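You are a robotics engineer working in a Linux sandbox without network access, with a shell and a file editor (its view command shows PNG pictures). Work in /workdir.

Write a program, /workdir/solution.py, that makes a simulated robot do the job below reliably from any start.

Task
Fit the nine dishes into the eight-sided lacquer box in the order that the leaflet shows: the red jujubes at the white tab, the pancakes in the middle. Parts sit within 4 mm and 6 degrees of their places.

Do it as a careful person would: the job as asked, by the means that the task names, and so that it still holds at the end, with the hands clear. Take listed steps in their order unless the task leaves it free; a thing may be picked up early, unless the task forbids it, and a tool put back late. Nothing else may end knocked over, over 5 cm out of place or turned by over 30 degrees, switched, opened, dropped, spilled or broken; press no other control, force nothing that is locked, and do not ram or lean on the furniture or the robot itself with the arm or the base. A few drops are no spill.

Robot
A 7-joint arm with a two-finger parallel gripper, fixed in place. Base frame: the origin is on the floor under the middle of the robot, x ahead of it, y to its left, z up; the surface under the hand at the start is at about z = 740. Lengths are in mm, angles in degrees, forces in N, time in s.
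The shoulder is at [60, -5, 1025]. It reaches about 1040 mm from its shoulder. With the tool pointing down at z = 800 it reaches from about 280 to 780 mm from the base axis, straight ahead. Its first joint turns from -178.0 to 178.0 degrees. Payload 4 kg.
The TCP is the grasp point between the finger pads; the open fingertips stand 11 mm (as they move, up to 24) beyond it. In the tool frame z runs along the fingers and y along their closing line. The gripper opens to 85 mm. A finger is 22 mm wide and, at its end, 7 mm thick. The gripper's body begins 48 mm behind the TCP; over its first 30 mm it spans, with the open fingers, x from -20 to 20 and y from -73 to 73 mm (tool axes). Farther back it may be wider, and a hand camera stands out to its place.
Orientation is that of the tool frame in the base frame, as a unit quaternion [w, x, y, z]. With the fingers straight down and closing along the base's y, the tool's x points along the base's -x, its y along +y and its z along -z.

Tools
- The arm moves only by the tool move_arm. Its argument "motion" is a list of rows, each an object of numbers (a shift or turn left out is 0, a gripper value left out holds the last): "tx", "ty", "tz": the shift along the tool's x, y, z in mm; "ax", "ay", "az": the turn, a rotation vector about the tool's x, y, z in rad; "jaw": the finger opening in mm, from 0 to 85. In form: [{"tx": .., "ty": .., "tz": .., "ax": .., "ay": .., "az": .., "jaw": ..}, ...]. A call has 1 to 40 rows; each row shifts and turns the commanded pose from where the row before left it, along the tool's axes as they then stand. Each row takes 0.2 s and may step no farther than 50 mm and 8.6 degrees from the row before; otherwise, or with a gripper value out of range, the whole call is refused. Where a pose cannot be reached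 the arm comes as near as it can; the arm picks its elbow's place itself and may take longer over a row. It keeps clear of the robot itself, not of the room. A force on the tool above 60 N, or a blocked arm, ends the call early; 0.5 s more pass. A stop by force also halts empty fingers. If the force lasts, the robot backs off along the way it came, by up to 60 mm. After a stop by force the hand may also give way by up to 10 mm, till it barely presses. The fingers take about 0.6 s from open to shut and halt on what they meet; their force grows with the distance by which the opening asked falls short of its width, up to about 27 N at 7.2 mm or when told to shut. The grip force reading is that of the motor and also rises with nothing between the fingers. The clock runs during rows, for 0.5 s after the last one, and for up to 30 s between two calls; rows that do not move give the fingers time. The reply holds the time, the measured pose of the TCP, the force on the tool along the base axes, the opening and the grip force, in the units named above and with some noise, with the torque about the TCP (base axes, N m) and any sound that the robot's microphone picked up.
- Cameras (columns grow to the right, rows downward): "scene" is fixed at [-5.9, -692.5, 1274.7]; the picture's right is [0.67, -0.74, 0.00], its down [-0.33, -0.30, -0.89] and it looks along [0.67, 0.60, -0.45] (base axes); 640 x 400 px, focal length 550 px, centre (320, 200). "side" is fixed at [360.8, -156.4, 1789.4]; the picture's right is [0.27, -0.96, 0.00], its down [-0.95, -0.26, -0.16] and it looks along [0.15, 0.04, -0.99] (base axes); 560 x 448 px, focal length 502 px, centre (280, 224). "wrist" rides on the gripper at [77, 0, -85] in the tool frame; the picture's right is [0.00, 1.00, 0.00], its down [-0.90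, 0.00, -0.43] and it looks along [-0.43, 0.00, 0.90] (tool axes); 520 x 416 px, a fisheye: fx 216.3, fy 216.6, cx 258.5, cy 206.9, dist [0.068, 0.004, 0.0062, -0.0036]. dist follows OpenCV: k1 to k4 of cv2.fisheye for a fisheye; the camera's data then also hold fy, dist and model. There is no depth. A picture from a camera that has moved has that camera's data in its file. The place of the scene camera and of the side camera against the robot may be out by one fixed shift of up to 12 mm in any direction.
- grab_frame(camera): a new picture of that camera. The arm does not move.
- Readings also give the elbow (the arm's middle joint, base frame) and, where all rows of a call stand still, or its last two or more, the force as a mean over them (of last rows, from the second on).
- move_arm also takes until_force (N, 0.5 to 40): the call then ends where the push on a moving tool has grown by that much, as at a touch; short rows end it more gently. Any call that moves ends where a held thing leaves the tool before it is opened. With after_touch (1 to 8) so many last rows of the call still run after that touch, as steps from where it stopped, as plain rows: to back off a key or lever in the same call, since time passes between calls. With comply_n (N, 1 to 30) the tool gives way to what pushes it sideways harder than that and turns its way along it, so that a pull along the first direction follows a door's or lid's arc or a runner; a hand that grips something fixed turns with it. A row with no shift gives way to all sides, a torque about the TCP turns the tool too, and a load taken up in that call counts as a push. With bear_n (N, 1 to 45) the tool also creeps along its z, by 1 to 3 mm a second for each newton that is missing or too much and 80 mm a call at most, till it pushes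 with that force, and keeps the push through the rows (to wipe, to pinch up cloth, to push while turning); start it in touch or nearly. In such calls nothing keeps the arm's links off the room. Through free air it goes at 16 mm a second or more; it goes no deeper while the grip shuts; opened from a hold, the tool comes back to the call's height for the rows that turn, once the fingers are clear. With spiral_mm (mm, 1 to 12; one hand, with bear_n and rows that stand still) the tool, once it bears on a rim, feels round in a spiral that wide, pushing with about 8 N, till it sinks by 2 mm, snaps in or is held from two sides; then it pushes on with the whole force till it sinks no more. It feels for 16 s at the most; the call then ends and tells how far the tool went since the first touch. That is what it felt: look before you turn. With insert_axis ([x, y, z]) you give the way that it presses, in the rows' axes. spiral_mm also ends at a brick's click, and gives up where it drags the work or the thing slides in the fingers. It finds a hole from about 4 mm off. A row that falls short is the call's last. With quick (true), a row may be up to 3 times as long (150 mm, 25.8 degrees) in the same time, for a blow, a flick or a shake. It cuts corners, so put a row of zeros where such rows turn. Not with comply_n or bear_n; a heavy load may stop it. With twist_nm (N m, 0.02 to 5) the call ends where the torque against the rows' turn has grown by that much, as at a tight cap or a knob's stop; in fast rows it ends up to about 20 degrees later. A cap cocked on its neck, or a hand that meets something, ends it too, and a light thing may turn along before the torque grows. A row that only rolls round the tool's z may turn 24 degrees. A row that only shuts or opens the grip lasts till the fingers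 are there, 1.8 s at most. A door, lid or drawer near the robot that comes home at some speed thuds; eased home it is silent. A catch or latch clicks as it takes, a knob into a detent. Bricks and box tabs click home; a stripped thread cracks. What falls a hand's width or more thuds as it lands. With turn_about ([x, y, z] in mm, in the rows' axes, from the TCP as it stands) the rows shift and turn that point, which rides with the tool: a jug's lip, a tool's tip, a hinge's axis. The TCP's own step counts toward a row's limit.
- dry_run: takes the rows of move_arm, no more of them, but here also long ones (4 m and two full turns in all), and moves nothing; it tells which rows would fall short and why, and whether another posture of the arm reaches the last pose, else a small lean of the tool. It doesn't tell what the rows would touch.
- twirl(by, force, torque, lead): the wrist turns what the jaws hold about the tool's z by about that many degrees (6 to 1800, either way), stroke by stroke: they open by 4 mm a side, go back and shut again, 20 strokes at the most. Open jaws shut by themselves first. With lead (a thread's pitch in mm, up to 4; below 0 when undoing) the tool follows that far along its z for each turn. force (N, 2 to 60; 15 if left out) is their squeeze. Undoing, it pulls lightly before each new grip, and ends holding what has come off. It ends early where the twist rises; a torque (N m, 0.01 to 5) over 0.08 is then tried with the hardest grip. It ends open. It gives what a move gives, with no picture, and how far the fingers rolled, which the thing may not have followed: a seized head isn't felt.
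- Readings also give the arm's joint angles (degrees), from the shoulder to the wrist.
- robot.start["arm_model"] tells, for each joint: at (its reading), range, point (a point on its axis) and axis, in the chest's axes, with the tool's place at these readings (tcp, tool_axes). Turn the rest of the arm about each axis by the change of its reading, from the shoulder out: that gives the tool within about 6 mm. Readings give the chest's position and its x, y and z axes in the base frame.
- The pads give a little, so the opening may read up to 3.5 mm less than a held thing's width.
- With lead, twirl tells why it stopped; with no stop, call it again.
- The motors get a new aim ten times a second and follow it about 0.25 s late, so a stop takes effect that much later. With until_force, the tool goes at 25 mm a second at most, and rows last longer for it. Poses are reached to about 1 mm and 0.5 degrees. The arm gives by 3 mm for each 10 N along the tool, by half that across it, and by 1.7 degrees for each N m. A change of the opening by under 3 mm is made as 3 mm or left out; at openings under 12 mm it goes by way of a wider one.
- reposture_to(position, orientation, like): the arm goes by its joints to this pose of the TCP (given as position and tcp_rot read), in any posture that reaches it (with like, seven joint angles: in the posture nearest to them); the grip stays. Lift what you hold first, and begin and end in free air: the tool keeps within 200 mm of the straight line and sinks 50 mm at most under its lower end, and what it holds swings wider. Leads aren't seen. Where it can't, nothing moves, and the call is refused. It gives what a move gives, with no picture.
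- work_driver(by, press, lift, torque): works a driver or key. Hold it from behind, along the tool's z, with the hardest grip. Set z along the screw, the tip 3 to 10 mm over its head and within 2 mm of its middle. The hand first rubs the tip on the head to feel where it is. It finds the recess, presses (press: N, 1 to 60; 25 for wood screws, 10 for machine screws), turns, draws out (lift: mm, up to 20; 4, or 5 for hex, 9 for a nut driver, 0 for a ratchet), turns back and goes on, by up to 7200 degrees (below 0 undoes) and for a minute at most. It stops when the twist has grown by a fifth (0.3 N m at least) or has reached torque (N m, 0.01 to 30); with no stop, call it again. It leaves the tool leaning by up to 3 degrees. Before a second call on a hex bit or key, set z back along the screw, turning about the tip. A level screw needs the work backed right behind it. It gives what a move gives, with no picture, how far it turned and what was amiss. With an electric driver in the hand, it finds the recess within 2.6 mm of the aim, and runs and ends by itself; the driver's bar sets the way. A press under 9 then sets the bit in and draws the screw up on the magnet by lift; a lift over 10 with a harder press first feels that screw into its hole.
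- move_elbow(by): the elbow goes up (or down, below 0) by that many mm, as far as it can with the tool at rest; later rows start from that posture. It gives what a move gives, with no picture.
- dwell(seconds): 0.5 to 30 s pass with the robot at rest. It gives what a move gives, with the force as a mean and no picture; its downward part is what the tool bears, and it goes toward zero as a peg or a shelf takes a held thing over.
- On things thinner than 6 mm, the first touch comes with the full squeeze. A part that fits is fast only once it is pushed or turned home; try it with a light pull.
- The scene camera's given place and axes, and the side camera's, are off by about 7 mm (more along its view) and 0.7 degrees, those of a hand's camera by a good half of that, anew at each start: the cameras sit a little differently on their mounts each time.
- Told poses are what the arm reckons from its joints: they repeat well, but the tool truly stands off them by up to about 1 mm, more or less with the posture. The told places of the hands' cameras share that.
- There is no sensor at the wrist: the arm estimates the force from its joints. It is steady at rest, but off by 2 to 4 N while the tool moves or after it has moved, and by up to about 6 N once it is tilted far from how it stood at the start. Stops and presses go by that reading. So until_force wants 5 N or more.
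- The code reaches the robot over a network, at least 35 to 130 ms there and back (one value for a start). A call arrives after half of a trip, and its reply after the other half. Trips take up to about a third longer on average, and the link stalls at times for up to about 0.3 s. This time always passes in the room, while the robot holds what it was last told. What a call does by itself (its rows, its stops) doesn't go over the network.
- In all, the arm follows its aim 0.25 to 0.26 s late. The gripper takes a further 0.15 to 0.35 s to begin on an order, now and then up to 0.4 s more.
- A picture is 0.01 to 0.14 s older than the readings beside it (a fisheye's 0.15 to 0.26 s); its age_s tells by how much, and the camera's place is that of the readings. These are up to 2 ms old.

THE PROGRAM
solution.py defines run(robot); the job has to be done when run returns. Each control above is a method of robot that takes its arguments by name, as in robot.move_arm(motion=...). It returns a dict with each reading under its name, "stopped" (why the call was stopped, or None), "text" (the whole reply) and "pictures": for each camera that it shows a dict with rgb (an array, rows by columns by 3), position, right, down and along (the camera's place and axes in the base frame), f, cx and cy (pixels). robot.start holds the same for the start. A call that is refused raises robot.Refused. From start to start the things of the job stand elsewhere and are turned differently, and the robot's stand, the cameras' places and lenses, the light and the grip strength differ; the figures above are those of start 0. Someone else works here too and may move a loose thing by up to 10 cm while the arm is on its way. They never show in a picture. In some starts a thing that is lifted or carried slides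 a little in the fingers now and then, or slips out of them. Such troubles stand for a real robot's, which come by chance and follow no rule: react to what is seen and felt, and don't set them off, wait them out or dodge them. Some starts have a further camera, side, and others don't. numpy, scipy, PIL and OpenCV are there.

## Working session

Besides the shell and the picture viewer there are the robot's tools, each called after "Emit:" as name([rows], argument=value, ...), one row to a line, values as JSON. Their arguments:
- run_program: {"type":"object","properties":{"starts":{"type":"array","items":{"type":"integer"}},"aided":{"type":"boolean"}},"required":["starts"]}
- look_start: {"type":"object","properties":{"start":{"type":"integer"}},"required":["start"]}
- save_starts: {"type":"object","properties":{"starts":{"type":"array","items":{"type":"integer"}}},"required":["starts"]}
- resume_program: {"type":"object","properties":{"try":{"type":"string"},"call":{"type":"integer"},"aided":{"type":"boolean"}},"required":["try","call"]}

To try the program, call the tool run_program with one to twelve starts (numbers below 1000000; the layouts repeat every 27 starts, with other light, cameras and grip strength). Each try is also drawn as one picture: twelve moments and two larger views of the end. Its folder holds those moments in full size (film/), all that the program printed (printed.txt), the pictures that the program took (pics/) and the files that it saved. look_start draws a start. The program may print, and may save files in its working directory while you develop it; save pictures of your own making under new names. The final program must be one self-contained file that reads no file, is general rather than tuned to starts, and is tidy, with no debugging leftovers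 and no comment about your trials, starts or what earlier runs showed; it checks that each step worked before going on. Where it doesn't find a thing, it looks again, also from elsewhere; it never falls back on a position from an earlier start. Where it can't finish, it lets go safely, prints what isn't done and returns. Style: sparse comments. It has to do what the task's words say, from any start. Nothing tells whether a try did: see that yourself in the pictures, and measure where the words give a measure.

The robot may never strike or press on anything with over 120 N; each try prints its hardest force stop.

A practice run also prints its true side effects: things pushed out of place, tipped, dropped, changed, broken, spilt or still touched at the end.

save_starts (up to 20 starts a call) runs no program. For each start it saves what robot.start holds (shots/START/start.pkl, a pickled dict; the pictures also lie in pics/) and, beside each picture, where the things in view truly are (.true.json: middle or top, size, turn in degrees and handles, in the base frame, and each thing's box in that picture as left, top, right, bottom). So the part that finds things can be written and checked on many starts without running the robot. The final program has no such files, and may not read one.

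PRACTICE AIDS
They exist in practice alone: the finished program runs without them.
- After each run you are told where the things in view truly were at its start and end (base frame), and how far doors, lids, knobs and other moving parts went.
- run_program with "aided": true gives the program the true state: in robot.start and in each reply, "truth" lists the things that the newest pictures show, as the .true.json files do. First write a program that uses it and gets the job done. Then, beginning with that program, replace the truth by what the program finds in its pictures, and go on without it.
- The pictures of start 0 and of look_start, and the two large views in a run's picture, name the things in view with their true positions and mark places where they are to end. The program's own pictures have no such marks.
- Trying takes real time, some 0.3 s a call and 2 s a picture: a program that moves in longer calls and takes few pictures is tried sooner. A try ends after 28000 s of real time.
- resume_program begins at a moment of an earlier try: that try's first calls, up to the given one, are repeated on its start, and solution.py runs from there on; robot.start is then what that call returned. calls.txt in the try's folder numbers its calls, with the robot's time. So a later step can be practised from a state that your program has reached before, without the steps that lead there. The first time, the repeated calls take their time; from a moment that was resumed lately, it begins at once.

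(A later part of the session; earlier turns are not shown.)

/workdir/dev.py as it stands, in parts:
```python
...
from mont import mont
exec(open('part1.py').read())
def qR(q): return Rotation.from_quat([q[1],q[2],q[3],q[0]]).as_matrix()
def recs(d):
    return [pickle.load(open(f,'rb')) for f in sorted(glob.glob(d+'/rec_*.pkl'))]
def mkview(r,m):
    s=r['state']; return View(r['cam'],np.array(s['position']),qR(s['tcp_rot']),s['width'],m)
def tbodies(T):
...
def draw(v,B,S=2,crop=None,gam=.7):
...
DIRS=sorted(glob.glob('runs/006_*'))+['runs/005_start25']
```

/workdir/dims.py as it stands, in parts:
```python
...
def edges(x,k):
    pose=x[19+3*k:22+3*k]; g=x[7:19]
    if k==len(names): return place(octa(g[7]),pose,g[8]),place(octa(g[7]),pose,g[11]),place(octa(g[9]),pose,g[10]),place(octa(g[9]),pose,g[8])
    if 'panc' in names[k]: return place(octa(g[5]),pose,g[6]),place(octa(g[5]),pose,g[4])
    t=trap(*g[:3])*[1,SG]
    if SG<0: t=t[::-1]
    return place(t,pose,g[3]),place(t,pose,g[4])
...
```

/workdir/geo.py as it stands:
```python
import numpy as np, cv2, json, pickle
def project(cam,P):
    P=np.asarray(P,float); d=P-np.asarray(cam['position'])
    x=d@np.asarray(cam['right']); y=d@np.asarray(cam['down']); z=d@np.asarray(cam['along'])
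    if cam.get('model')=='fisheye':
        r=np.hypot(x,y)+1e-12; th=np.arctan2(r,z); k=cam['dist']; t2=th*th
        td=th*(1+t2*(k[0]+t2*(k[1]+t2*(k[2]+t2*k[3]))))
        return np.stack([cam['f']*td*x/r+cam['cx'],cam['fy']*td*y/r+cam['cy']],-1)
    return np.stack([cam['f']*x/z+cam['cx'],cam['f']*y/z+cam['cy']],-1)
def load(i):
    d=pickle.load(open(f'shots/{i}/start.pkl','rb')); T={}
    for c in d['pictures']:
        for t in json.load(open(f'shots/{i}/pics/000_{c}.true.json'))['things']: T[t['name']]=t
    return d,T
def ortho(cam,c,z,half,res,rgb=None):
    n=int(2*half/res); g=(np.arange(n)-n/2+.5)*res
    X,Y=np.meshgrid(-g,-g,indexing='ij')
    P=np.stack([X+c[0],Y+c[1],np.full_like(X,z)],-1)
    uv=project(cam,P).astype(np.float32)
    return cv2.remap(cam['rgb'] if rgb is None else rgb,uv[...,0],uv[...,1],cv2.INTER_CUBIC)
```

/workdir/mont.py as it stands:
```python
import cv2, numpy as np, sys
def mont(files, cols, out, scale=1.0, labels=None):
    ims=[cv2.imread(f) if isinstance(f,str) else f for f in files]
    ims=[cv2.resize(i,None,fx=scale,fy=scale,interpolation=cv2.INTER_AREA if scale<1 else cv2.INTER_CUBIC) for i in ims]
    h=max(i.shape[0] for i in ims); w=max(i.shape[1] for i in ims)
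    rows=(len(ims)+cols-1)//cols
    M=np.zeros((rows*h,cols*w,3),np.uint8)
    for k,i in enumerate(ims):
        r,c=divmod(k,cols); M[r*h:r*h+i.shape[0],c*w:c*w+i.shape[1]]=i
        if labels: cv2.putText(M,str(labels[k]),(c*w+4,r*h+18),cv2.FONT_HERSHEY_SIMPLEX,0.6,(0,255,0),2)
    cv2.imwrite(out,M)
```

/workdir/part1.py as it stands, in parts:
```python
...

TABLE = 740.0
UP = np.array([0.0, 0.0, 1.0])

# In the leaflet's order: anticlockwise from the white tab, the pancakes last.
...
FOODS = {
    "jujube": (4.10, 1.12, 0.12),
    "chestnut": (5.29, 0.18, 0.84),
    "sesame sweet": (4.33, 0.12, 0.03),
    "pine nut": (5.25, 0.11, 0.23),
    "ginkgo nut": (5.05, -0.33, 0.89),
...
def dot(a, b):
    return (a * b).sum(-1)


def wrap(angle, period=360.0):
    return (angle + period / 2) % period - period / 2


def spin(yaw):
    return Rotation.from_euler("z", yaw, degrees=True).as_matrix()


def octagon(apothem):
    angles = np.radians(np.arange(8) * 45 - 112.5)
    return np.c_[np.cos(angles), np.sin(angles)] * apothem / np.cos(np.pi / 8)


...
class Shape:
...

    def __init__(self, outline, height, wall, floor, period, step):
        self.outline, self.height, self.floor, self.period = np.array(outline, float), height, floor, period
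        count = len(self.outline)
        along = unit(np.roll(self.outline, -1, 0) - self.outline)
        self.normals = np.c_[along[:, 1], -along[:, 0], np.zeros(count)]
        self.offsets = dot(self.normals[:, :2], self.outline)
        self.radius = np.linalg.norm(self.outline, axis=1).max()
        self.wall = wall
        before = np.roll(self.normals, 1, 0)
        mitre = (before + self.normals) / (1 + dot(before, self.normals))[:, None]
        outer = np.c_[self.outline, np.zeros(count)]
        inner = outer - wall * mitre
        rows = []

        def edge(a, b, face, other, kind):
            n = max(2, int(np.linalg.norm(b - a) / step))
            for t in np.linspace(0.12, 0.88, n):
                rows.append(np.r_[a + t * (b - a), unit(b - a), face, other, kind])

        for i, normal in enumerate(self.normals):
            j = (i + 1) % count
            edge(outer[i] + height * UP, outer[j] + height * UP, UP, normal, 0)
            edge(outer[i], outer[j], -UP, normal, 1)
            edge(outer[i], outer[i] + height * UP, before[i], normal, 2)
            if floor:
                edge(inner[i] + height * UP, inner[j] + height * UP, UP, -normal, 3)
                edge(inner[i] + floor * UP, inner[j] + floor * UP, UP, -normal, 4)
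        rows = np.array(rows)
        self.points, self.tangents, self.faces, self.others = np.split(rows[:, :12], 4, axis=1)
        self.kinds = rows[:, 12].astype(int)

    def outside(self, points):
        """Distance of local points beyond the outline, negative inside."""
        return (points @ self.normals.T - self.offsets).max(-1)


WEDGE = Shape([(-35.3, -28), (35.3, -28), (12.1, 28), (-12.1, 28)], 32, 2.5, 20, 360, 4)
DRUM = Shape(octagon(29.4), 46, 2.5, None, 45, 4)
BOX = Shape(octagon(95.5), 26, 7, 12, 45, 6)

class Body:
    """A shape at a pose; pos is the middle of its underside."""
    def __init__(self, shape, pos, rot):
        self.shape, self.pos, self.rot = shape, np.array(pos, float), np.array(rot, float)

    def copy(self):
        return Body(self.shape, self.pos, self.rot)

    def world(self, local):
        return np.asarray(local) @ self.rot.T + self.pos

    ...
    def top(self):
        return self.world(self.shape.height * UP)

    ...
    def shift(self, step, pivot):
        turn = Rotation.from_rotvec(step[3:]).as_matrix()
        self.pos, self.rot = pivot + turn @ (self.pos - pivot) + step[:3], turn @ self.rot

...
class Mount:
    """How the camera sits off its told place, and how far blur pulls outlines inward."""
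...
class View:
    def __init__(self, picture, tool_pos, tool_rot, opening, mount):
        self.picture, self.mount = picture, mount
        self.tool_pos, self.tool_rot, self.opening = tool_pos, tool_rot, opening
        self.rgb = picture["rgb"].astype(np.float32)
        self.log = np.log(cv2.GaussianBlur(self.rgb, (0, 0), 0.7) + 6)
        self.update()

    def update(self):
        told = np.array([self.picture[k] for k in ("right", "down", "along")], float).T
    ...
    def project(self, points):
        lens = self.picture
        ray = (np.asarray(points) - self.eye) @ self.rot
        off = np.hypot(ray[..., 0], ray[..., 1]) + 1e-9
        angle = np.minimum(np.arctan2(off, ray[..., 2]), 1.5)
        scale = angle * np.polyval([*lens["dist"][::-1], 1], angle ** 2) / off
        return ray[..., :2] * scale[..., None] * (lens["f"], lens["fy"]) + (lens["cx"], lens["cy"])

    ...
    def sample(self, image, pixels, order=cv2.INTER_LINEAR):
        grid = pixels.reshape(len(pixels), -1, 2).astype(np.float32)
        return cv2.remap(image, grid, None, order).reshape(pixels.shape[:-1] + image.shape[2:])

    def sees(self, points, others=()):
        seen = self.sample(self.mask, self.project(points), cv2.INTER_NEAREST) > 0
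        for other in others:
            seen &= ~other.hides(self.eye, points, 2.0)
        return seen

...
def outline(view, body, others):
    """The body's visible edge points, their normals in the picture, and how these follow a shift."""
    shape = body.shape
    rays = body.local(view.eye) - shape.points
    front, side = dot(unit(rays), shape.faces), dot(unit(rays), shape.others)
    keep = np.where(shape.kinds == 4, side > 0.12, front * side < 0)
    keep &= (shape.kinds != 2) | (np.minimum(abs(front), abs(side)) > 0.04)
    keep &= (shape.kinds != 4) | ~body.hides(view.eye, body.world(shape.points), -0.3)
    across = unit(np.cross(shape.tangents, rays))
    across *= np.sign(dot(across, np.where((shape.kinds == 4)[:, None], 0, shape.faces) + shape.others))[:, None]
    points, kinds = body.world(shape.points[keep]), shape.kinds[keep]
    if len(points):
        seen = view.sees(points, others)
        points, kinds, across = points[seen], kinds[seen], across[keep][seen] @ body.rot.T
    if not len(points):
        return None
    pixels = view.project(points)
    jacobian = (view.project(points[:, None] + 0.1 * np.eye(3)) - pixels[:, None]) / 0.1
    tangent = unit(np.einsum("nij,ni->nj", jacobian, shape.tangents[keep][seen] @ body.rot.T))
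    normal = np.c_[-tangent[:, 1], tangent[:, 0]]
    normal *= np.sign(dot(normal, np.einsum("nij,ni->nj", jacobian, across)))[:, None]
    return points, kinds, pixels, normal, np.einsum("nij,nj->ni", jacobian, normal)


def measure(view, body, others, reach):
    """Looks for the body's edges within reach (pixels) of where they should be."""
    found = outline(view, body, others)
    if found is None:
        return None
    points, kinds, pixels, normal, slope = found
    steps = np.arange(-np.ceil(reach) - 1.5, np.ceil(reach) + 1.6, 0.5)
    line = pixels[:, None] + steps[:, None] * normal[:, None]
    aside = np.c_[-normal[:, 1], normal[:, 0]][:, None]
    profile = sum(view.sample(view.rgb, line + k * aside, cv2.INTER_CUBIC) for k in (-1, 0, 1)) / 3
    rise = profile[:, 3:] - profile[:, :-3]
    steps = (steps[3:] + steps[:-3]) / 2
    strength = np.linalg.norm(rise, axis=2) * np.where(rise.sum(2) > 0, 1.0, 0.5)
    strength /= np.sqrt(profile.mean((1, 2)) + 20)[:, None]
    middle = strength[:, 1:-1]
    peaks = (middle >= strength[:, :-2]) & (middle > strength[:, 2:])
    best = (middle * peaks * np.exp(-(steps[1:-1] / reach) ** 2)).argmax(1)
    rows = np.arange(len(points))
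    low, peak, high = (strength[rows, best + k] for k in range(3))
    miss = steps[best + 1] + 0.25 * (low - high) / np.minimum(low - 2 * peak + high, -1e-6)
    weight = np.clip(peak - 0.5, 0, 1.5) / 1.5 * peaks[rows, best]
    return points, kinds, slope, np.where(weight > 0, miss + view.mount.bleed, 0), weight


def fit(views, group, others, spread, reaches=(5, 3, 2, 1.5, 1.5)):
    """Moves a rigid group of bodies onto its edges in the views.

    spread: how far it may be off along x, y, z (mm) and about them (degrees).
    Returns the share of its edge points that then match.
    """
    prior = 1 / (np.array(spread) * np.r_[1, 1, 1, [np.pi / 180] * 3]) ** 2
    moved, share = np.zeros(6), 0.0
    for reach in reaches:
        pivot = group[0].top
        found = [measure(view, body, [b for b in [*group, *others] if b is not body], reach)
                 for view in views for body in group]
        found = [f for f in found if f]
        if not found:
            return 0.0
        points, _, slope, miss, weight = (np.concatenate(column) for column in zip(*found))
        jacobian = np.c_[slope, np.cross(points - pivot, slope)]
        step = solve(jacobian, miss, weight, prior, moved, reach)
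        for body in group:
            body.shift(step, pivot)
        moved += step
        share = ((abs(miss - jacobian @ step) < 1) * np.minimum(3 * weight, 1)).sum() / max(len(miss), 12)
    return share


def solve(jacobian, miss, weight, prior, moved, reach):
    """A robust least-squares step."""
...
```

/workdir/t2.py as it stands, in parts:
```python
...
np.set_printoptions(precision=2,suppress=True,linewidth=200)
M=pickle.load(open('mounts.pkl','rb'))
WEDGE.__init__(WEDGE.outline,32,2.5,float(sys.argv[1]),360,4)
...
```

```bash
cd /workdir && python3 - <<'EOF'
s=open('part1.py').read()
s=s.replace("edge(outer[i], outer[j], -UP, normal, 1)","edge(outer[i] + FOOT * UP, outer[j] + FOOT * UP, -UP, normal, 1)")
s=s.replace("TABLE = 740.0\n","TABLE = 740.0\nFOOT = 1.0\n")
s=s.replace("32, 2.5, 20, 360, 4)","32, 3.0, 25.5, 360, 4)").replace("octagon(29.4), 46","octagon(29.5), 46").replace("26, 7, 12, 45, 6)","26, 8.2, 12, 45, 6)")
s+='''

def candidates(view, shape, top, centre, half, count):
    """Upright poses whose rim, at the height top, agrees best with the picture's edges."""
    cell = 4.0 if shape is BOX else 2.0
    axis = np.arange(-half, half, cell)
    grid = np.stack([*np.meshgrid(axis + centre[0], axis + centre[1]), np.full((len(axis),) * 2, top)], -1)
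    pixels = view.project(grid)
    seen = view.sample(view.mask, pixels, cv2.INTER_NEAREST).astype(np.float32)
    plan = view.sample(view.log, pixels)
    gx, gy = (cv2.Sobel(plan, cv2.CV_32F, *d) / 8 for d in ((1, 0), (0, 1)))
    energy = cv2.GaussianBlur((gx * gx + gy * gy).sum(2), (0, 0), 0.8) + 0.02
    maps = [cv2.GaussianBlur(m.sum(2), (0, 0), 0.8) * seen / energy for m in (gx * gx - gy * gy, 2 * gx * gy)]
    size = int(shape.radius / cell) + 2
    red = np.clip((plan[..., 0] - plan[..., 1] - 0.45) / 0.3, 0, 1) * (plan[..., 1] - plan[..., 2] < 0.6) * seen
    lacquer = np.clip(cv2.blur(red, (2 * size, 2 * size)) / 0.06, 0, 1)
    rim = shape.kinds == 0
    yaws = np.arange(0, shape.period, 5.0)
    scores = []
    for yaw in yaws:
        points, normals = shape.points[rim] @ spin(yaw).T, shape.others[rim] @ spin(yaw).T
        cols, rows = np.round((points - normals)[:, :2] / cell + size).astype(int).T
        total = 0
        for image, wave in zip(maps, (np.cos, np.sin)):
            kernel = np.zeros((2 * size + 1,) * 2, np.float32)
            np.add.at(kernel, (rows, cols), wave(2 * np.arctan2(normals[:, 1], normals[:, 0])) / rim.sum())
            total = total + cv2.filter2D(image, -1, kernel)
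        scores.append(total * lacquer)
    scores = np.array(scores)
    peaks = np.argwhere((scores == maximum_filter(scores, (7, 7, 7), mode="wrap")) & (scores > 0.2))
    peaks = peaks[np.argsort(-scores[tuple(peaks.T)])[:count]]
    return [Body(shape, grid[row, col] - shape.height * UP, spin(yaws[k])) for k, row, col in peaks]


def food_colour(views, dish, others):
    """The median colour of the dish's contents, or None if too little of them shows."""
    shape = dish.shape
    local = np.mgrid[-30:31:3, -30:31:3, shape.height - 3:shape.height - 2].reshape(3, -1).T
    points = dish.world(local[shape.outside(local) < -8])
    colours = np.concatenate([view.colours(points)[view.sees(points, others)] for view in views])
    return np.median(colours, 0) if len(colours) > 0.4 * len(points) else None


def rim_redness(views, dish, others):
    shape = dish.shape
    rim = shape.kinds == 0
    points = dish.world(shape.points[rim] - 1.5 * shape.others[rim])
    colours = np.concatenate([view.colours(points)[view.sees(points, others)] for view in views])
    return np.median(colours[:, 1]) if len(colours) else 0.0
'''
open('part1.py','w').write(s)
EOF
cat > t3.py <<'EOF'
exec(open('dev.py').read())
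from geo import load
np.set_printoptions(precision=2,suppress=True,linewidth=200)
for i in range(40):
    d,T=load(i); T=tbodies(T); v=View(d['pictures']['wrist'],np.array(d['position']),qR(d['tcp_rot']),d['width'],Mount())
    t=time.time(); C=candidates(v,BOX,766,v.eye,600,5); out=[]
    for b in C:
        s=fit([v],[b],[],(8,8,8,1,1,5))
        out.append((round(float(s),2),int(np.linalg.norm((b.pos-T['box'].pos)[:2])),int(b.pos[2])))
    print(i,out,round(time.time()-t,1))
EOF
python3 t3.py
cat > t4.py <<'EOF'
exec(open('dev.py').read())
np.set_printoptions(precision=2,suppress=True,linewidth=200)
M=pickle.load(open('mounts.pkl','rb'))
for d in DIRS:
    R=recs(d); m=Mount(); m.offset,m.bleed=M[d]
    for r in (R[0],R[2]):
        v=mkview(r,m); T=tbodies(r['truth']); t=time.time(); good={}; bad=[]
        for sh in (WEDGE,DRUM):
            for rank,b in enumerate(candidates(v,sh,744+sh.height,v.eye,330,25 if sh is WEDGE else 6)):
                s=fit([v],[b],[],(4,4,1,.1,.1,6),(3,2,1.5))
                n=min(FOODS,key=lambda k:np.linalg.norm(T[k].pos-b.pos))
                rr=rim_redness([v],b,[]); f=outline(v,b,[]); np_=len(f[0]) if f else 0
                if T[n].shape is sh and np.linalg.norm(T[n].pos-b.pos)<5 and abs(wrap(T[n].yaw-b.yaw,sh.period))<8: good.setdefault(n[:4],(rank,round(float(s),2),round(float(rr),2)))
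                else: bad.append((round(float(s),2),round(float(rr),2),int(np.linalg.norm(T[n].pos-b.pos)),np_))
        vis=[k[:4] for k in FOODS if v.sees(T[k].top[None])[0] and np.linalg.norm((T[k].pos-v.eye)[:2])<250 and k[:4] not in good]
        print(d[9:],str(good).replace("'",""),'MISS',vis,'bad',sorted(bad)[::-1][:3],round(time.time()-t,1))
EOF
python3 t4.py
```

```text
0 [(0.96, 3, 735), (0.51, 208, 734), (0.38, 244, 727), (0.33, 256, 748), (0.47, 199, 736)] 0.2
1 [(0.67, 25, 760), (0.9, 1, 741), (0.33, 216, 732), (0.5, 780, 733), (0.48, 225, 759)] 0.2
2 [(0.95, 4, 739), (0.5, 215, 737), (0.46, 237, 750), (0.34, 42, 753), (0.29, 269, 753)] 0.2
3 [(0.96, 1, 736), (0.49, 219, 733), (0.48, 229, 743), (0.37, 276, 743), (0.4, 264, 739)] 0.2
4 [(0.96, 5, 739), (0.42, 241, 737), (0.55, 241, 743), (0.41, 213, 741), (0.46, 253, 737)] 0.2
5 [(0.96, 5, 739), (0.47, 200, 736), (0.47, 212, 739), (0.39, 218, 734), (0.37, 51, 738)] 0.2
6 [(0.95, 1, 741), (0.33, 258, 744), (0.33, 208, 740), (0.58, 202, 741), (0.37, 306, 746)] 0.2
7 [(0.94, 4, 739), (0.33, 229, 744), (0.33, 273, 728), (0.33, 228, 743), (0.31, 285, 743)] 0.2
8 [(0.95, 4, 738), (0.41, 275, 744), (0.42, 277, 746), (0.29, 222, 743), (0.27, 248, 748)] 0.2
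9 [(0.92, 7, 737), (0.73, 26, 757), (0.28, 214, 742), (0.36, 258, 744), (0.2, 235, 735)] 0.2
10 [(0.63, 34, 754), (0.92, 3, 739), (0.35, 222, 743), (0.24, 253, 735), (0.32, 321, 740)] 0.2
11 [(0.95, 3, 742), (0.84, 26, 757), (0.43, 255, 747), (0.47, 236, 749), (0.25, 273, 741)] 0.2
12 [(0.94, 6, 737), (0.3, 263, 741), (0.58, 216, 738), (0.39, 233, 744), (0.28, 268, 748)] 0.2
13 [(0.82, 2, 746), (0.94, 3, 745), (0.36, 636, 731), (0.45, 881, 742), (0.3, 336, 740)] 0.2
14 [(0.95, 4, 742), (0.58, 22, 751), (0.31, 61, 750), (0.54, 239, 753), (0.27, 243, 753)] 0.2
15 [(0.91, 4, 731), (0.45, 255, 741), (0.44, 264, 738), (0.4, 261, 743), (0.47, 184, 738)] 0.2
16 [(0.95, 1, 736), (0.76, 35, 758), (0.46, 231, 745), (0.49, 185, 740), (0.27, 239, 737)] 0.2
17 [(0.93, 5, 745), (0.68, 18, 748), (0.52, 318, 729), (0.29, 245, 744), (0.4, 330, 726)] 0.2
18 [(0.91, 8, 736), (0.69, 28, 753), (0.36, 202, 750), (0.44, 192, 743), (0.41, 184, 743)] 0.2
19 [(0.95, 2, 732), (0.54, 218, 736), (0.41, 257, 751), (0.52, 221, 739), (0.4, 243, 748)] 0.2
20 [(0.95, 4, 733), (0.29, 298, 747), (0.24, 236, 745), (0.32, 223, 736), (0.32, 237, 740)] 0.2
21 [(0.78, 5, 738), (0.46, 256, 744), (0.47, 241, 734), (0.43, 266, 730), (0.34, 226, 737)] 0.2
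22 [(0.87, 7, 743), (0.59, 25, 742), (0.36, 232, 740), (0.34, 332, 738), (0.28, 246, 747)] 0.2
23 [(0.95, 3, 738), (0.34, 256, 735), (0.57, 276, 740), (0.45, 282, 732), (0.4, 265, 738)] 0.2
24 [(0.96, 3, 737), (0.51, 195, 732), (0.43, 218, 741), (0.33, 245, 742), (0.44, 237, 727)] 0.2
25 [(0.94, 3, 740), (0.47, 36, 756), (0.32, 266, 733), (0.41, 249, 742), (0.26, 234, 744)] 0.2
26 [(0.4, 269, 727), (0.57, 258, 736), (1.0, 6, 740), (0.56, 28, 743), (0.53, 278, 731)] 0.2
27 [(0.96, 5, 736), (0.47, 216, 743), (0.45, 206, 743), (0.45, 244, 734), (0.4, 264, 731)] 0.2
28 [(0.95, 4, 740), (0.45, 186, 740), (0.38, 214, 731), (0.35, 229, 742), (0.55, 180, 746)] 0.2
29 [(0.99, 2, 733), (0.68, 22, 744), (0.4, 52, 752), (0.32, 268, 734), (0.33, 89, 739)] 0.2
30 [(0.95, 6, 738), (0.8, 21, 752), (0.37, 234, 750), (0.35, 327, 736), (0.3, 257, 741)] 0.2
31 [(0.96, 5, 736), (0.77, 30, 756), (0.31, 367, 745), (0.44, 207, 739), (0.27, 342, 755)] 0.2
32 [(0.95, 4, 728), (0.36, 189, 730), (0.42, 457, 742), (0.2, 44, 742), (0.23, 262, 746)] 0.2
33 [(0.79, 35, 753), (0.88, 8, 738), (0.26, 297, 751), (0.33, 295, 738), (0.42, 194, 738)] 0.2
34 [(0.89, 3, 740), (0.67, 4, 745), (0.53, 238, 738), (0.42, 233, 737), (0.25, 315, 756)] 0.2
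35 [(0.95, 3, 737), (0.62, 19, 751), (0.49, 214, 735), (0.29, 292, 734), (0.31, 230, 744)] 0.2
36 [(0.57, 25, 747), (0.88, 1, 737), (0.4, 232, 741), (0.39, 808, 731), (0.45, 216, 746)] 0.2
37 [(0.95, 5, 739), (0.42, 217, 735), (0.33, 246, 751), (0.35, 196, 744), (0.4, 264, 740)] 0.2
38 [(0.95, 3, 743), (0.4, 251, 738), (0.38, 290, 726), (0.36, 259, 747), (0.35, 254, 739)] 0.2
39 [(0.96, 5, 743), (0.37, 278, 734), (0.34, 262, 745), (0.35, 321, 729), (0.27, 415, 735)] 0.2
start10 {rice: (0, 1.0, 0.59)} MISS ['ches', 'sesa', 'gink'] bad [(0.7, 0.57, 7, 102), (0.65, 0.56, 9, 102), (0.55, 0.32, 221, 115)] 1.2
start10 {juju: (0, 0.9, 0.78), pers: (1, 0.97, 0.71), waln: (2, 0.96, 0.65), panc: (0, 0.95, 0.63)} MISS ['pine'] bad [(0.71, 0.81, 5, 115), (0.69, 0.77, 6, 115), (0.67, 0.71, 7, 102)] 1.1
start11 {gink: (0, 0.93, 0.43), rice: (2, 0.95, 0.6)} MISS ['ches', 'sesa'] bad [(0.79, 0.36, 7, 87), (0.75, 0.55, 7, 115), (0.68, 0.42, 7, 115)] 1.1
start11 {juju: (0, 0.87, 0.81), pers: (1, 0.95, 0.76), waln: (2, 0.83, 0.71), panc: (0, 0.98, 0.64)} MISS ['pine'] bad [(0.7, 0.77, 8, 115), (0.69, 0.76, 9, 102), (0.69, 0.67, 8, 102)] 1.2
start19 {gink: (0, 0.93, 0.47), rice: (2, 0.96, 0.67), ches: (6, 1.0, 0.59)} MISS ['sesa'] bad [(0.82, 0.36, 5, 87), (0.77, 0.46, 6, 115), (0.75, 0.63, 9, 102)] 1.2
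start19 {juju: (0, 0.87, 0.86), waln: (1, 0.89, 0.73), pers: (2, 0.96, 0.78), panc: (0, 0.94, 0.74)} MISS ['pine'] bad [(0.74, 0.76, 7, 107), (0.73, 0.88, 5, 115), (0.72, 0.75, 8, 115)] 1.1
start20 {juju: (0, 0.83, 0.58), pers: (1, 0.91, 0.58), waln: (2, 0.85, 0.54)} MISS ['pine', 'panc'] bad [(0.76, 0.59, 9, 102), (0.65, 0.54, 8, 94), (0.63, 0.55, 9, 102)] 1.1
start20 {gink: (0, 0.93, 0.23), ches: (5, 1.0, 0.35)} MISS ['sesa', 'rice'] bad [(0.79, 0.3, 6, 90), (0.74, 0.35, 9, 115), (0.66, 0.19, 8, 115)] 1.1
start21 {juju: (0, 0.79, 0.78), pers: (1, 0.87, 0.74), waln: (2, 0.93, 0.8), panc: (0, 0.9, 0.64)} MISS ['pine'] bad [(0.78, 0.75, 7, 107), (0.71, 0.79, 7, 92), (0.68, 0.74, 7, 107)] 1.2
start21 {ches: (0, 1.0, 0.55), gink: (1, 0.98, 0.44), rice: (2, 0.98, 0.66)} MISS ['sesa'] bad [(0.8, 0.49, 7, 89), (0.76, 0.62, 7, 107), (0.75, 0.54, 7, 115)] 1.2
start22 {gink: (0, 0.9, 0.36), rice: (2, 0.95, 0.58)} MISS ['ches', 'sesa'] bad [(0.73, 0.33, 5, 102), (0.69, 0.55, 9, 102), (0.65, 0.56, 8, 102)] 1.2
start22 {juju: (0, 0.88, 0.73), pers: (1, 1.0, 0.74), waln: (2, 0.89, 0.64), panc: (0, 0.98, 0.56)} MISS ['pine'] bad [(0.72, 0.76, 7, 115), (0.71, 0.63, 6, 115), (0.68, 0.76, 6, 115)] 1.2
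start24 {juju: (0, 0.88, 0.81), waln: (1, 0.84, 0.68), pers: (2, 0.9, 0.78), panc: (0, 0.91, 0.66)} MISS ['pine'] bad [(0.79, 0.79, 6, 113), (0.71, 0.81, 7, 107), (0.7, 0.72, 7, 115)] 1.2
start24 {ches: (0, 0.99, 0.56), gink: (1, 0.96, 0.52), rice: (14, 0.96, 0.56)} MISS ['sesa'] bad [(0.77, 0.55, 7, 115), (0.76, 0.54, 7, 115), (0.72, 0.49, 7, 115)] 1.2
start8 {gink: (0, 0.98, 0.4), rice: (1, 1.0, 0.66)} MISS ['ches', 'sesa'] bad [(0.76, 0.39, 7, 115), (0.73, 0.57, 7, 94), (0.72, 0.29, 208, 113)] 1.2
start8 {juju: (0, 0.85, 0.75), pers: (1, 0.98, 0.78), waln: (2, 0.88, 0.77), panc: (0, 0.92, 0.56)} MISS ['pine'] bad [(0.84, 0.74, 7, 107), (0.77, 0.74, 7, 115), (0.74, 0.81, 7, 115)] 1.2
start25 {juju: (0, 0.88, 0.8), pers: (1, 0.88, 0.67), waln: (2, 0.85, 0.68), panc: (0, 0.9, 0.51)} MISS ['pine'] bad [(0.7, 0.7, 8, 107), (0.7, 0.64, 8, 102), (0.63, 0.75, 7, 115)] 1.2
start25 {gink: (0, 0.89, 0.35), ches: (1, 1.0, 0.47), rice: (10, 0.99, 0.55)} MISS ['sesa'] bad [(0.81, 0.44, 7, 102), (0.72, 0.46, 9, 115), (0.7, 0.53, 6, 107)] 1.2
```

```bash
cd /workdir && python3 - <<'EOF'
s=open('part1.py').read()
s=s.replace("""    red = np.clip((plan[..., 0] - plan[..., 1] - 0.45) / 0.3, 0, 1) * (plan[..., 1] - plan[..., 2] < 0.6) * seen
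    lacquer = np.clip(cv2.blur(red, (2 * size, 2 * size)) / 0.06, 0, 1)
""","")
s=s.replace("scores.append(total * lacquer)","scores.append(total)")
s=s.replace("""        points, _, slope, miss, weight = (np.concatenate(column) for column in zip(*found))
""","""        points, kinds, slope, miss, weight = (np.concatenate(column) for column in zip(*found))
        worth = np.where(kinds < 3, 1.0, 1.0 if group[0].shape is BOX else 0.3)
""")
s=s.replace("step = solve(jacobian, miss, weight, prior, moved, reach)\n        for body in group","step = solve(jacobian, miss, weight * worth, prior, moved, reach)\n        for body in group")
s=s.replace("share = ((abs(miss - jacobian @ step) < 1) * np.minimum(3 * weight, 1)).sum() / max(len(miss), 12)","share = (abs(miss - jacobian @ step) < 1) * np.minimum(3 * weight, 1) @ worth / max(worth.sum(), 20)")
open('part1.py','w').write(s)
EOF
python3 t4.py; python3 t3.py | cut -c1-100 | head -40 | awk 'NR%3==0'
```

```text
start10 {sesa: (0, 0.53, 0.37), ches: (1, 1.0, 0.52), rice: (2, 1.0, 0.6), gink: (4, 0.99, 0.43)} MISS [] bad [(0.76, 0.42, 9, 107), (0.71, 0.49, 8, 102), (0.7, 0.56, 7, 102)] 1.3
start10 {juju: (0, 0.96, 0.75), pers: (1, 0.98, 0.7), waln: (2, 0.97, 0.67), pine: (3, 0.87, 0.29), panc: (0, 0.95, 0.63)} MISS [] bad [(0.82, 0.25, 9, 99), (0.71, 0.14, 12, 107), (0.69, 0.76, 6, 115)] 1.2
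start11 {gink: (0, 0.98, 0.42), sesa: (1, 0.81, 0.47), ches: (2, 0.98, 0.53), rice: (4, 0.98, 0.61)} MISS [] bad [(0.8, 0.36, 6, 89), (0.76, 0.51, 7, 102), (0.74, 0.56, 7, 115)] 1.2
start11 {juju: (0, 0.95, 0.78), pers: (1, 0.98, 0.75), pine: (2, 0.89, 0.3), waln: (3, 0.91, 0.75), panc: (0, 0.98, 0.64)} MISS [] bad [(0.77, 0.12, 13, 94), (0.73, 0.66, 8, 102), (0.71, 0.29, 7, 99)] 1.2
start19 {sesa: (0, 0.93, 0.45), ches: (1, 1.0, 0.58), gink: (2, 0.96, 0.46), rice: (3, 0.63, 0.55)} MISS [] bad [(0.79, 0.59, 5, 115), (0.78, 0.63, 9, 102), (0.78, 0.39, 4, 88)] 1.2
start19 {juju: (0, 0.95, 0.85), waln: (1, 0.9, 0.74), pers: (2, 0.98, 0.77), pine: (3, 0.99, 0.35), panc: (0, 0.94, 0.74)} MISS [] bad [(0.77, 0.89, 6, 115), (0.74, 0.77, 7, 107), (0.74, 0.75, 8, 115)] 1.2
start20 {juju: (0, 0.93, 0.54), pers: (1, 0.97, 0.57), waln: (2, 0.92, 0.54), panc: (0, 0.96, 0.45)} MISS ['pine'] bad [(0.79, 0.6, 9, 102), (0.65, 0.55, 9, 102), (0.63, 0.55, 8, 94)] 1.2
start20 {gink: (0, 0.95, 0.23), ches: (1, 1.0, 0.34), sesa: (2, 0.92, 0.34), rice: (3, 0.96, 0.45)} MISS [] bad [(0.76, 0.3, 6, 91), (0.75, 0.41, 8, 107), (0.69, 0.47, 6, 102)] 1.2
start21 {juju: (0, 0.91, 0.78), pers: (1, 0.93, 0.75), waln: (2, 0.98, 0.79), pine: (17, 1.0, 0.36), panc: (0, 0.9, 0.64)} MISS [] bad [(0.78, 0.75, 7, 107), (0.7, 0.82, 6, 92), (0.66, 0.18, 7, 107)] 1.2
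start21 {ches: (0, 1.0, 0.55), gink: (1, 0.98, 0.42), sesa: (2, 0.94, 0.5), rice: (3, 0.99, 0.66)} MISS [] bad [(0.79, 0.48, 7, 91), (0.72, 0.55, 7, 115), (0.71, 0.62, 7, 107)] 1.2
start22 {sesa: (0, 0.75, 0.38), gink: (1, 0.96, 0.36), ches: (2, 1.0, 0.5), rice: (4, 0.98, 0.58)} MISS [] bad [(0.77, 0.32, 5, 102), (0.75, 0.36, 7, 68), (0.71, 0.48, 7, 115)] 1.3
start22 {juju: (0, 0.95, 0.71), pers: (1, 1.0, 0.74), waln: (2, 0.95, 0.63), pine: (3, 0.95, 0.26), panc: (0, 0.98, 0.56)} MISS [] bad [(0.8, 0.25, 9, 94), (0.73, 0.77, 6, 115), (0.72, 0.77, 7, 115)] 1.2
start24 {juju: (0, 0.95, 0.81), waln: (1, 0.8, 0.69), pers: (2, 0.96, 0.77), pine: (5, 0.84, 0.46), panc: (0, 0.91, 0.66)} MISS [] bad [(0.84, 0.79, 6, 115), (0.7, 0.74, 7, 115), (0.68, 0.38, 7, 101)] 1.3
start24 {ches: (0, 1.0, 0.56), sesa: (1, 0.98, 0.39), gink: (2, 0.97, 0.53), rice: (3, 0.99, 0.56)} MISS [] bad [(0.83, 0.35, 6, 115), (0.77, 0.46, 7, 86), (0.76, 0.54, 7, 73)] 1.2
start8 {sesa: (0, 0.82, 0.47), gink: (1, 0.99, 0.41), rice: (2, 1.0, 0.67), ches: (3, 1.0, 0.56)} MISS [] bad [(0.78, 0.4, 7, 115), (0.77, 0.44, 7, 94), (0.75, 0.5, 7, 100)] 1.3
start8 {juju: (0, 0.96, 0.71), pers: (1, 0.99, 0.78), waln: (2, 0.93, 0.78), pine: (3, 0.97, 0.24), panc: (0, 0.92, 0.56)} MISS [] bad [(0.82, 0.8, 8, 107), (0.77, 0.8, 7, 115), (0.75, 0.76, 7, 115)] 1.3
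start25 {juju: (0, 0.95, 0.8), pers: (1, 0.95, 0.66), waln: (2, 0.9, 0.66), pine: (6, 0.87, 0.39), panc: (0, 0.9, 0.51)} MISS [] bad [(0.76, 0.19, 5, 68), (0.73, 0.63, 8, 102), (0.69, 0.7, 7, 107)] 1.3
start25 {ches: (0, 1.0, 0.47), gink: (1, 0.95, 0.34), rice: (2, 1.0, 0.55), sesa: (3, 1.0, 0.41)} MISS [] bad [(0.79, 0.42, 7, 102), (0.75, 0.36, 6, 94), (0.72, 0.54, 5, 115)] 1.3
2 [(0.95, 4, 739), (0.5, 215, 737), (0.46, 237, 750), (0.29, 269, 753), (0.34, 42, 753)] 0.2
5 [(0.96, 5, 739), (0.47, 200, 736), (0.47, 212, 739), (0.32, 623, 750), (0.34, 246, 760)] 0.2
8 [(0.95, 4, 738), (0.71, 194, 759), (0.41, 275, 744), (0.42, 277, 746), (0.31, 409, 738)] 0.2
11 [(0.95, 3, 742), (0.84, 26, 757), (0.26, 269, 755), (0.43, 255, 747), (0.33, 706, 740)] 0.2
14 [(0.95, 4, 742), (0.58, 22, 751), (0.3, 496, 742), (0.31, 61, 750), (0.54, 239, 753)] 0.2
17 [(0.93, 5, 745), (0.68, 18, 748), (0.52, 318, 729), (0.21, 248, 732), (0.29, 245, 744)] 0.2
20 [(0.95, 4, 733), (0.46, 266, 734), (0.3, 244, 733), (0.36, 234, 741), (0.18, 286, 739)] 0.2
23 [(0.95, 3, 738), (0.54, 270, 742), (0.34, 256, 735), (0.4, 563, 755), (0.28, 591, 756)] 0.2
26 [(0.4, 269, 727), (0.57, 258, 736), (1.0, 6, 740), (0.56, 28, 743), (0.53, 278, 731)] 0.2
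29 [(0.99, 2, 733), (0.68, 22, 744), (0.43, 706, 746), (0.4, 52, 752), (0.43, 241, 736)] 0.2
32 [(0.95, 4, 728), (0.36, 189, 730), (0.32, 550, 735), (0.22, 638, 748), (0.42, 457, 742)] 0.2
35 [(0.95, 3, 737), (0.62, 19, 751), (0.49, 214, 735), (0.29, 291, 736), (0.31, 230, 744)] 0.2
38 [(0.95, 3, 743), (0.4, 251, 738), (0.36, 259, 747), (0.38, 290, 726), (0.35, 254, 739)] 0.2
```

```bash
cd /workdir && python3 - <<'EOF'
s=open('part1.py').read()
s=s.replace("""        self.update()

    def update""","""        self.slopes = [cv2.Sobel(self.log, cv2.CV_32F, *d) / 8 for d in ((1, 0), (0, 1))]
        self.update()

    def update""")
s=s.replace('''    """The body's visible edge points, their normals in the picture, and how these follow a shift."""''','''    """The body's visible edge points: their kinds, pixels, normals and pixels per mm of shift."""''')
s=s.replace('''    return points, kinds, pixels, normal, np.einsum("nij,nj->ni", jacobian, normal)''','''    return points, kinds, pixels, normal, jacobian''')
s=s.replace('''    points, kinds, pixels, normal, slope = found
''','''    points, kinds, pixels, normal, jacobian = found
    slope = np.einsum("nij,nj->ni", jacobian, normal)
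''')
s=s.replace('''def food_colour(''','''def agreement(views, body, others, shifts):
    """For each shift of the body, how well the pictures' gradients follow its edges."""
    total, count = np.zeros(len(shifts)), 0.0
    for view in views:
        found = outline(view, body, others)
        if found:
            _, kinds, pixels, normal, jacobian = found
            gx, gy = (view.sample(g, pixels + np.einsum("si,nij->snj", shifts, jacobian)) for g in view.slopes)
            across, along = gx * normal[:, :1] + gy * normal[:, 1:], gy * normal[:, :1] - gx * normal[:, 1:]
            a, b = dot(across, across), dot(along, along)
            worth = body.shape.worth[kinds]
            total += ((a - b) / (a + b + 0.03) * np.where(across.sum(2) > 0, 1, 0.4)) @ worth
            count += worth.sum()
    return total / max(count, 20)


def seek(views, body, others, half, turn, spread):
    """The best pose within half (mm) and turn (degrees) of the body's, with its share of matching edges."""
    axis = np.arange(-half, half + 1, 2.0)
    shifts = np.stack(np.meshgrid(axis, axis, 0.0), -1).reshape(-1, 3)
    turn = min(turn, body.shape.period / 2)
    trials, scores = [], []
    for yaw in np.arange(-turn, turn + 1, 7.5):
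        trial = Body(body.shape, body.pos, spin(yaw) @ body.rot)
        score = agreement(views, trial, others, shifts)
        trial.pos += shifts[score.argmax()]
        trials.append(trial)
        scores.append(score.max())
    best = np.argsort(scores)[::-1][:3]
    return max(((fit(views, [trials[k]], others, spread, (3, 2, 1.5, 1.5)), trials[k]) for k in best),
               key=lambda result: result[0])


def food_colour(''')
s=s.replace("        worth = np.where(kinds < 3, 1.0, 1.0 if group[0].shape is BOX else 0.3)\n","        worth = group[0].shape.worth[kinds]\n")
s=s.replace("def __init__(self, outline, height, wall, floor, period, step):","def __init__(self, outline, height, wall, floor, period, step, inner_worth):")
s=s.replace("        self.wall = wall\n","        self.wall = wall\n        self.worth = np.array([1, 1, 1, inner_worth, inner_worth])\n")
s=s.replace("25.5, 360, 4)","25.5, 360, 4, 0.3)").replace("None, 45, 4)","None, 45, 4, 0)").replace("12, 45, 6)","12, 45, 6, 1)")
open('part1.py','w').write(s)
s=open('t4.py').read()
s=s.replace("25 if sh is WEDGE else 6","16 if sh is WEDGE else 4").replace("s=fit([v],[b],[],(4,4,1,.1,.1,6),(3,2,1.5))","""if any(np.linalg.norm(b.pos-q)<9 for q in seen): continue
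                seen.append(b.pos.copy()); s,b=seek([v],b,[],12,180,(4,4,1,.1,.1,6))""").replace("for sh in (WEDGE,DRUM):\n","for sh in (WEDGE,DRUM):\n            seen=[]\n")
open('t4.py','w').write(s)
EOF
python3 t4.py
```

```text
start10 {sesa: (0, 0.71, 0.3), ches: (1, 1.0, 0.52), rice: (2, 1.0, 0.59), gink: (4, 0.99, 0.43)} MISS [] bad [(0.6, 0.1, 173, 106), (0.54, 0.42, 149, 70), (0.51, 0.47, 15, 59)] 3.0
start10 {juju: (0, 0.96, 0.75), pers: (1, 0.99, 0.7), waln: (2, 0.98, 0.67), pine: (3, 0.98, 0.26), panc: (0, 0.97, 0.62)} MISS [] bad [(0.68, 0.2, 7, 95), (0.62, 0.09, 120, 107), (0.6, 0.2, 5, 92)] 3.0
start11 {gink: (0, 0.99, 0.42), sesa: (1, 0.88, 0.47), ches: (2, 0.98, 0.53), rice: (3, 0.98, 0.61)} MISS [] bad [(0.79, 0.36, 7, 92), (0.66, 0.08, 181, 107), (0.6, 0.39, 142, 70)] 2.9
start11 {juju: (0, 0.95, 0.78), pers: (1, 0.98, 0.75), pine: (2, 0.94, 0.28), waln: (3, 0.91, 0.75), panc: (0, 0.98, 0.64)} MISS [] bad [(0.63, 0.07, 98, 102), (0.54, 0.39, 9, 70), (0.5, 0.14, 5, 102)] 2.9
start19 {sesa: (0, 0.96, 0.45), ches: (1, 1.0, 0.58), gink: (2, 0.96, 0.46), rice: (3, 0.98, 0.67)} MISS [] bad [(0.78, 0.39, 4, 95), (0.6, 0.4, 9, 59), (0.6, 0.3, 31, 59)] 3.1
start19 {juju: (0, 0.96, 0.85), waln: (1, 0.91, 0.74), pers: (2, 0.98, 0.77), pine: (3, 0.99, 0.35), panc: (0, 0.96, 0.73)} MISS [] bad [(0.68, 0.24, 9, 107), (0.62, 0.17, 81, 115), (0.56, 0.8, 15, 59)] 3.0
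start20 {juju: (0, 0.93, 0.54), pers: (1, 0.96, 0.57), waln: (2, 0.93, 0.54), panc: (0, 0.98, 0.44)} MISS ['pine'] bad [(0.57, 0.21, 4, 70), (0.52, 0.06, 11, 95), (0.47, 0.36, 5, 59)] 2.3
start20 {gink: (0, 0.95, 0.23), ches: (1, 1.0, 0.34), sesa: (2, 0.93, 0.33), rice: (3, 0.96, 0.45)} MISS [] bad [(0.66, 0.19, 8, 115), (0.63, 0.22, 19, 115), (0.55, 0.27, 32, 59)] 2.6
start21 {juju: (0, 0.92, 0.77), pers: (1, 0.93, 0.75), waln: (2, 0.98, 0.79), panc: (0, 0.9, 0.65)} MISS ['pine'] bad [(0.71, 0.51, 17, 81), (0.63, 0.15, 12, 95), (0.57, 0.06, 131, 115)] 3.2
start21 {ches: (0, 1.0, 0.55), gink: (1, 0.98, 0.42), sesa: (2, 0.93, 0.5), rice: (3, 0.99, 0.66)} MISS [] bad [(0.62, 0.39, 18, 115), (0.6, 0.47, 184, 115), (0.55, 0.32, 32, 59)] 3.2
start22 {sesa: (0, 0.86, 0.38), gink: (1, 0.97, 0.36), ches: (2, 1.0, 0.5), rice: (3, 0.98, 0.58)} MISS [] bad [(0.76, 0.32, 5, 102), (0.59, 0.38, 127, 70), (0.56, 0.09, 179, 106)] 3.0
start22 {juju: (0, 0.95, 0.71), pers: (1, 1.0, 0.74), waln: (2, 0.96, 0.62), pine: (3, 0.95, 0.26), panc: (0, 1.0, 0.55)} MISS [] bad [(0.79, 0.25, 9, 94), (0.63, 0.09, 94, 102), (0.54, 0.03, 50, 107)] 3.6
start24 {juju: (0, 0.95, 0.81), waln: (1, 0.8, 0.68), pers: (2, 0.96, 0.77), pine: (5, 0.89, 0.49), panc: (0, 0.93, 0.65)} MISS [] bad [(0.56, 0.17, 11, 92), (0.55, 0.17, 12, 107), (0.49, 0.49, 13, 70)] 2.9
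start24 {ches: (0, 1.0, 0.56), sesa: (1, 0.98, 0.39), gink: (2, 0.97, 0.53), rice: (3, 1.0, 0.56)} MISS [] bad [(0.67, 0.18, 26, 107), (0.62, 0.22, 181, 115), (0.6, 0.19, 17, 59)] 3.3
start8 {sesa: (0, 0.9, 0.47), gink: (1, 0.99, 0.41), rice: (2, 1.0, 0.67), ches: (3, 1.0, 0.56)} MISS [] bad [(0.77, 0.41, 7, 115), (0.55, 0.35, 214, 70), (0.52, 0.17, 28, 70)] 2.6
start8 {juju: (0, 0.96, 0.72), pers: (1, 0.99, 0.78), waln: (2, 0.92, 0.77), pine: (3, 0.96, 0.24), panc: (0, 0.9, 0.56)} MISS [] bad [(0.77, 0.21, 8, 102), (0.68, 0.11, 162, 115), (0.54, 0.54, 317, 113)] 3.7
start25 {juju: (0, 0.95, 0.8), pers: (1, 0.96, 0.66), waln: (2, 0.9, 0.67), pine: (6, 0.93, 0.39), panc: (0, 0.9, 0.51)} MISS [] bad [(0.73, 0.63, 8, 102), (0.6, 0.42, 249, 49), (0.57, 0.1, 13, 95)] 3.1
start25 {ches: (0, 1.0, 0.47), gink: (1, 0.95, 0.34), rice: (2, 1.0, 0.55), sesa: (3, 1.0, 0.41)} MISS [] bad [(0.68, 0.05, 152, 114), (0.6, 0.29, 17, 115), (0.54, 0.3, 32, 59)] 3.2
```

```bash
cd /workdir && cat > t5.py <<'EOF'
exec(open('dev.py').read())
M=pickle.load(open('mounts.pkl','rb')); ims=[];L=[]
for s,i,n in ((20,0,'pine nut'),(21,0,'pine nut'),(10,0,'sesame sweet'),(24,0,'walnut')):
    d=f'runs/006_start{s}'; R=recs(d); m=Mount(); m.offset,m.bleed=M[d]; v=mkview(R[i],m); b=tbodies(R[i]['truth'])[n]
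    c=(b.top,40)
    ims.append(draw(v,[],6,c,1)); L.append('')
    sh=fit([v],[b],[],(4,4,1,.1,.1,6),(3,2,1.5,1.5)); ims.append(draw(v,[b],6,c,1)); L.append(f'{s} {sh:.2f}')
    print([(int(np.linalg.norm(q.pos-b.pos)),int(wrap(q.yaw-b.yaw))) for q in candidates(v,WEDGE,776,v.eye,330,25) if np.linalg.norm(q.pos-b.pos)<30], agreement([v],b,[],np.zeros((1,3))))
mont(ims,4,'v/a.png',1,L)
EOF
python3 t5.py
```

```text
[] [0.16678173]
[(2, 0)] [0.37886224]
[(1, 0), (7, 110), (7, -109)] [0.54632533]
[(0, 1), (7, 111), (8, -108)] [0.74268554]
```

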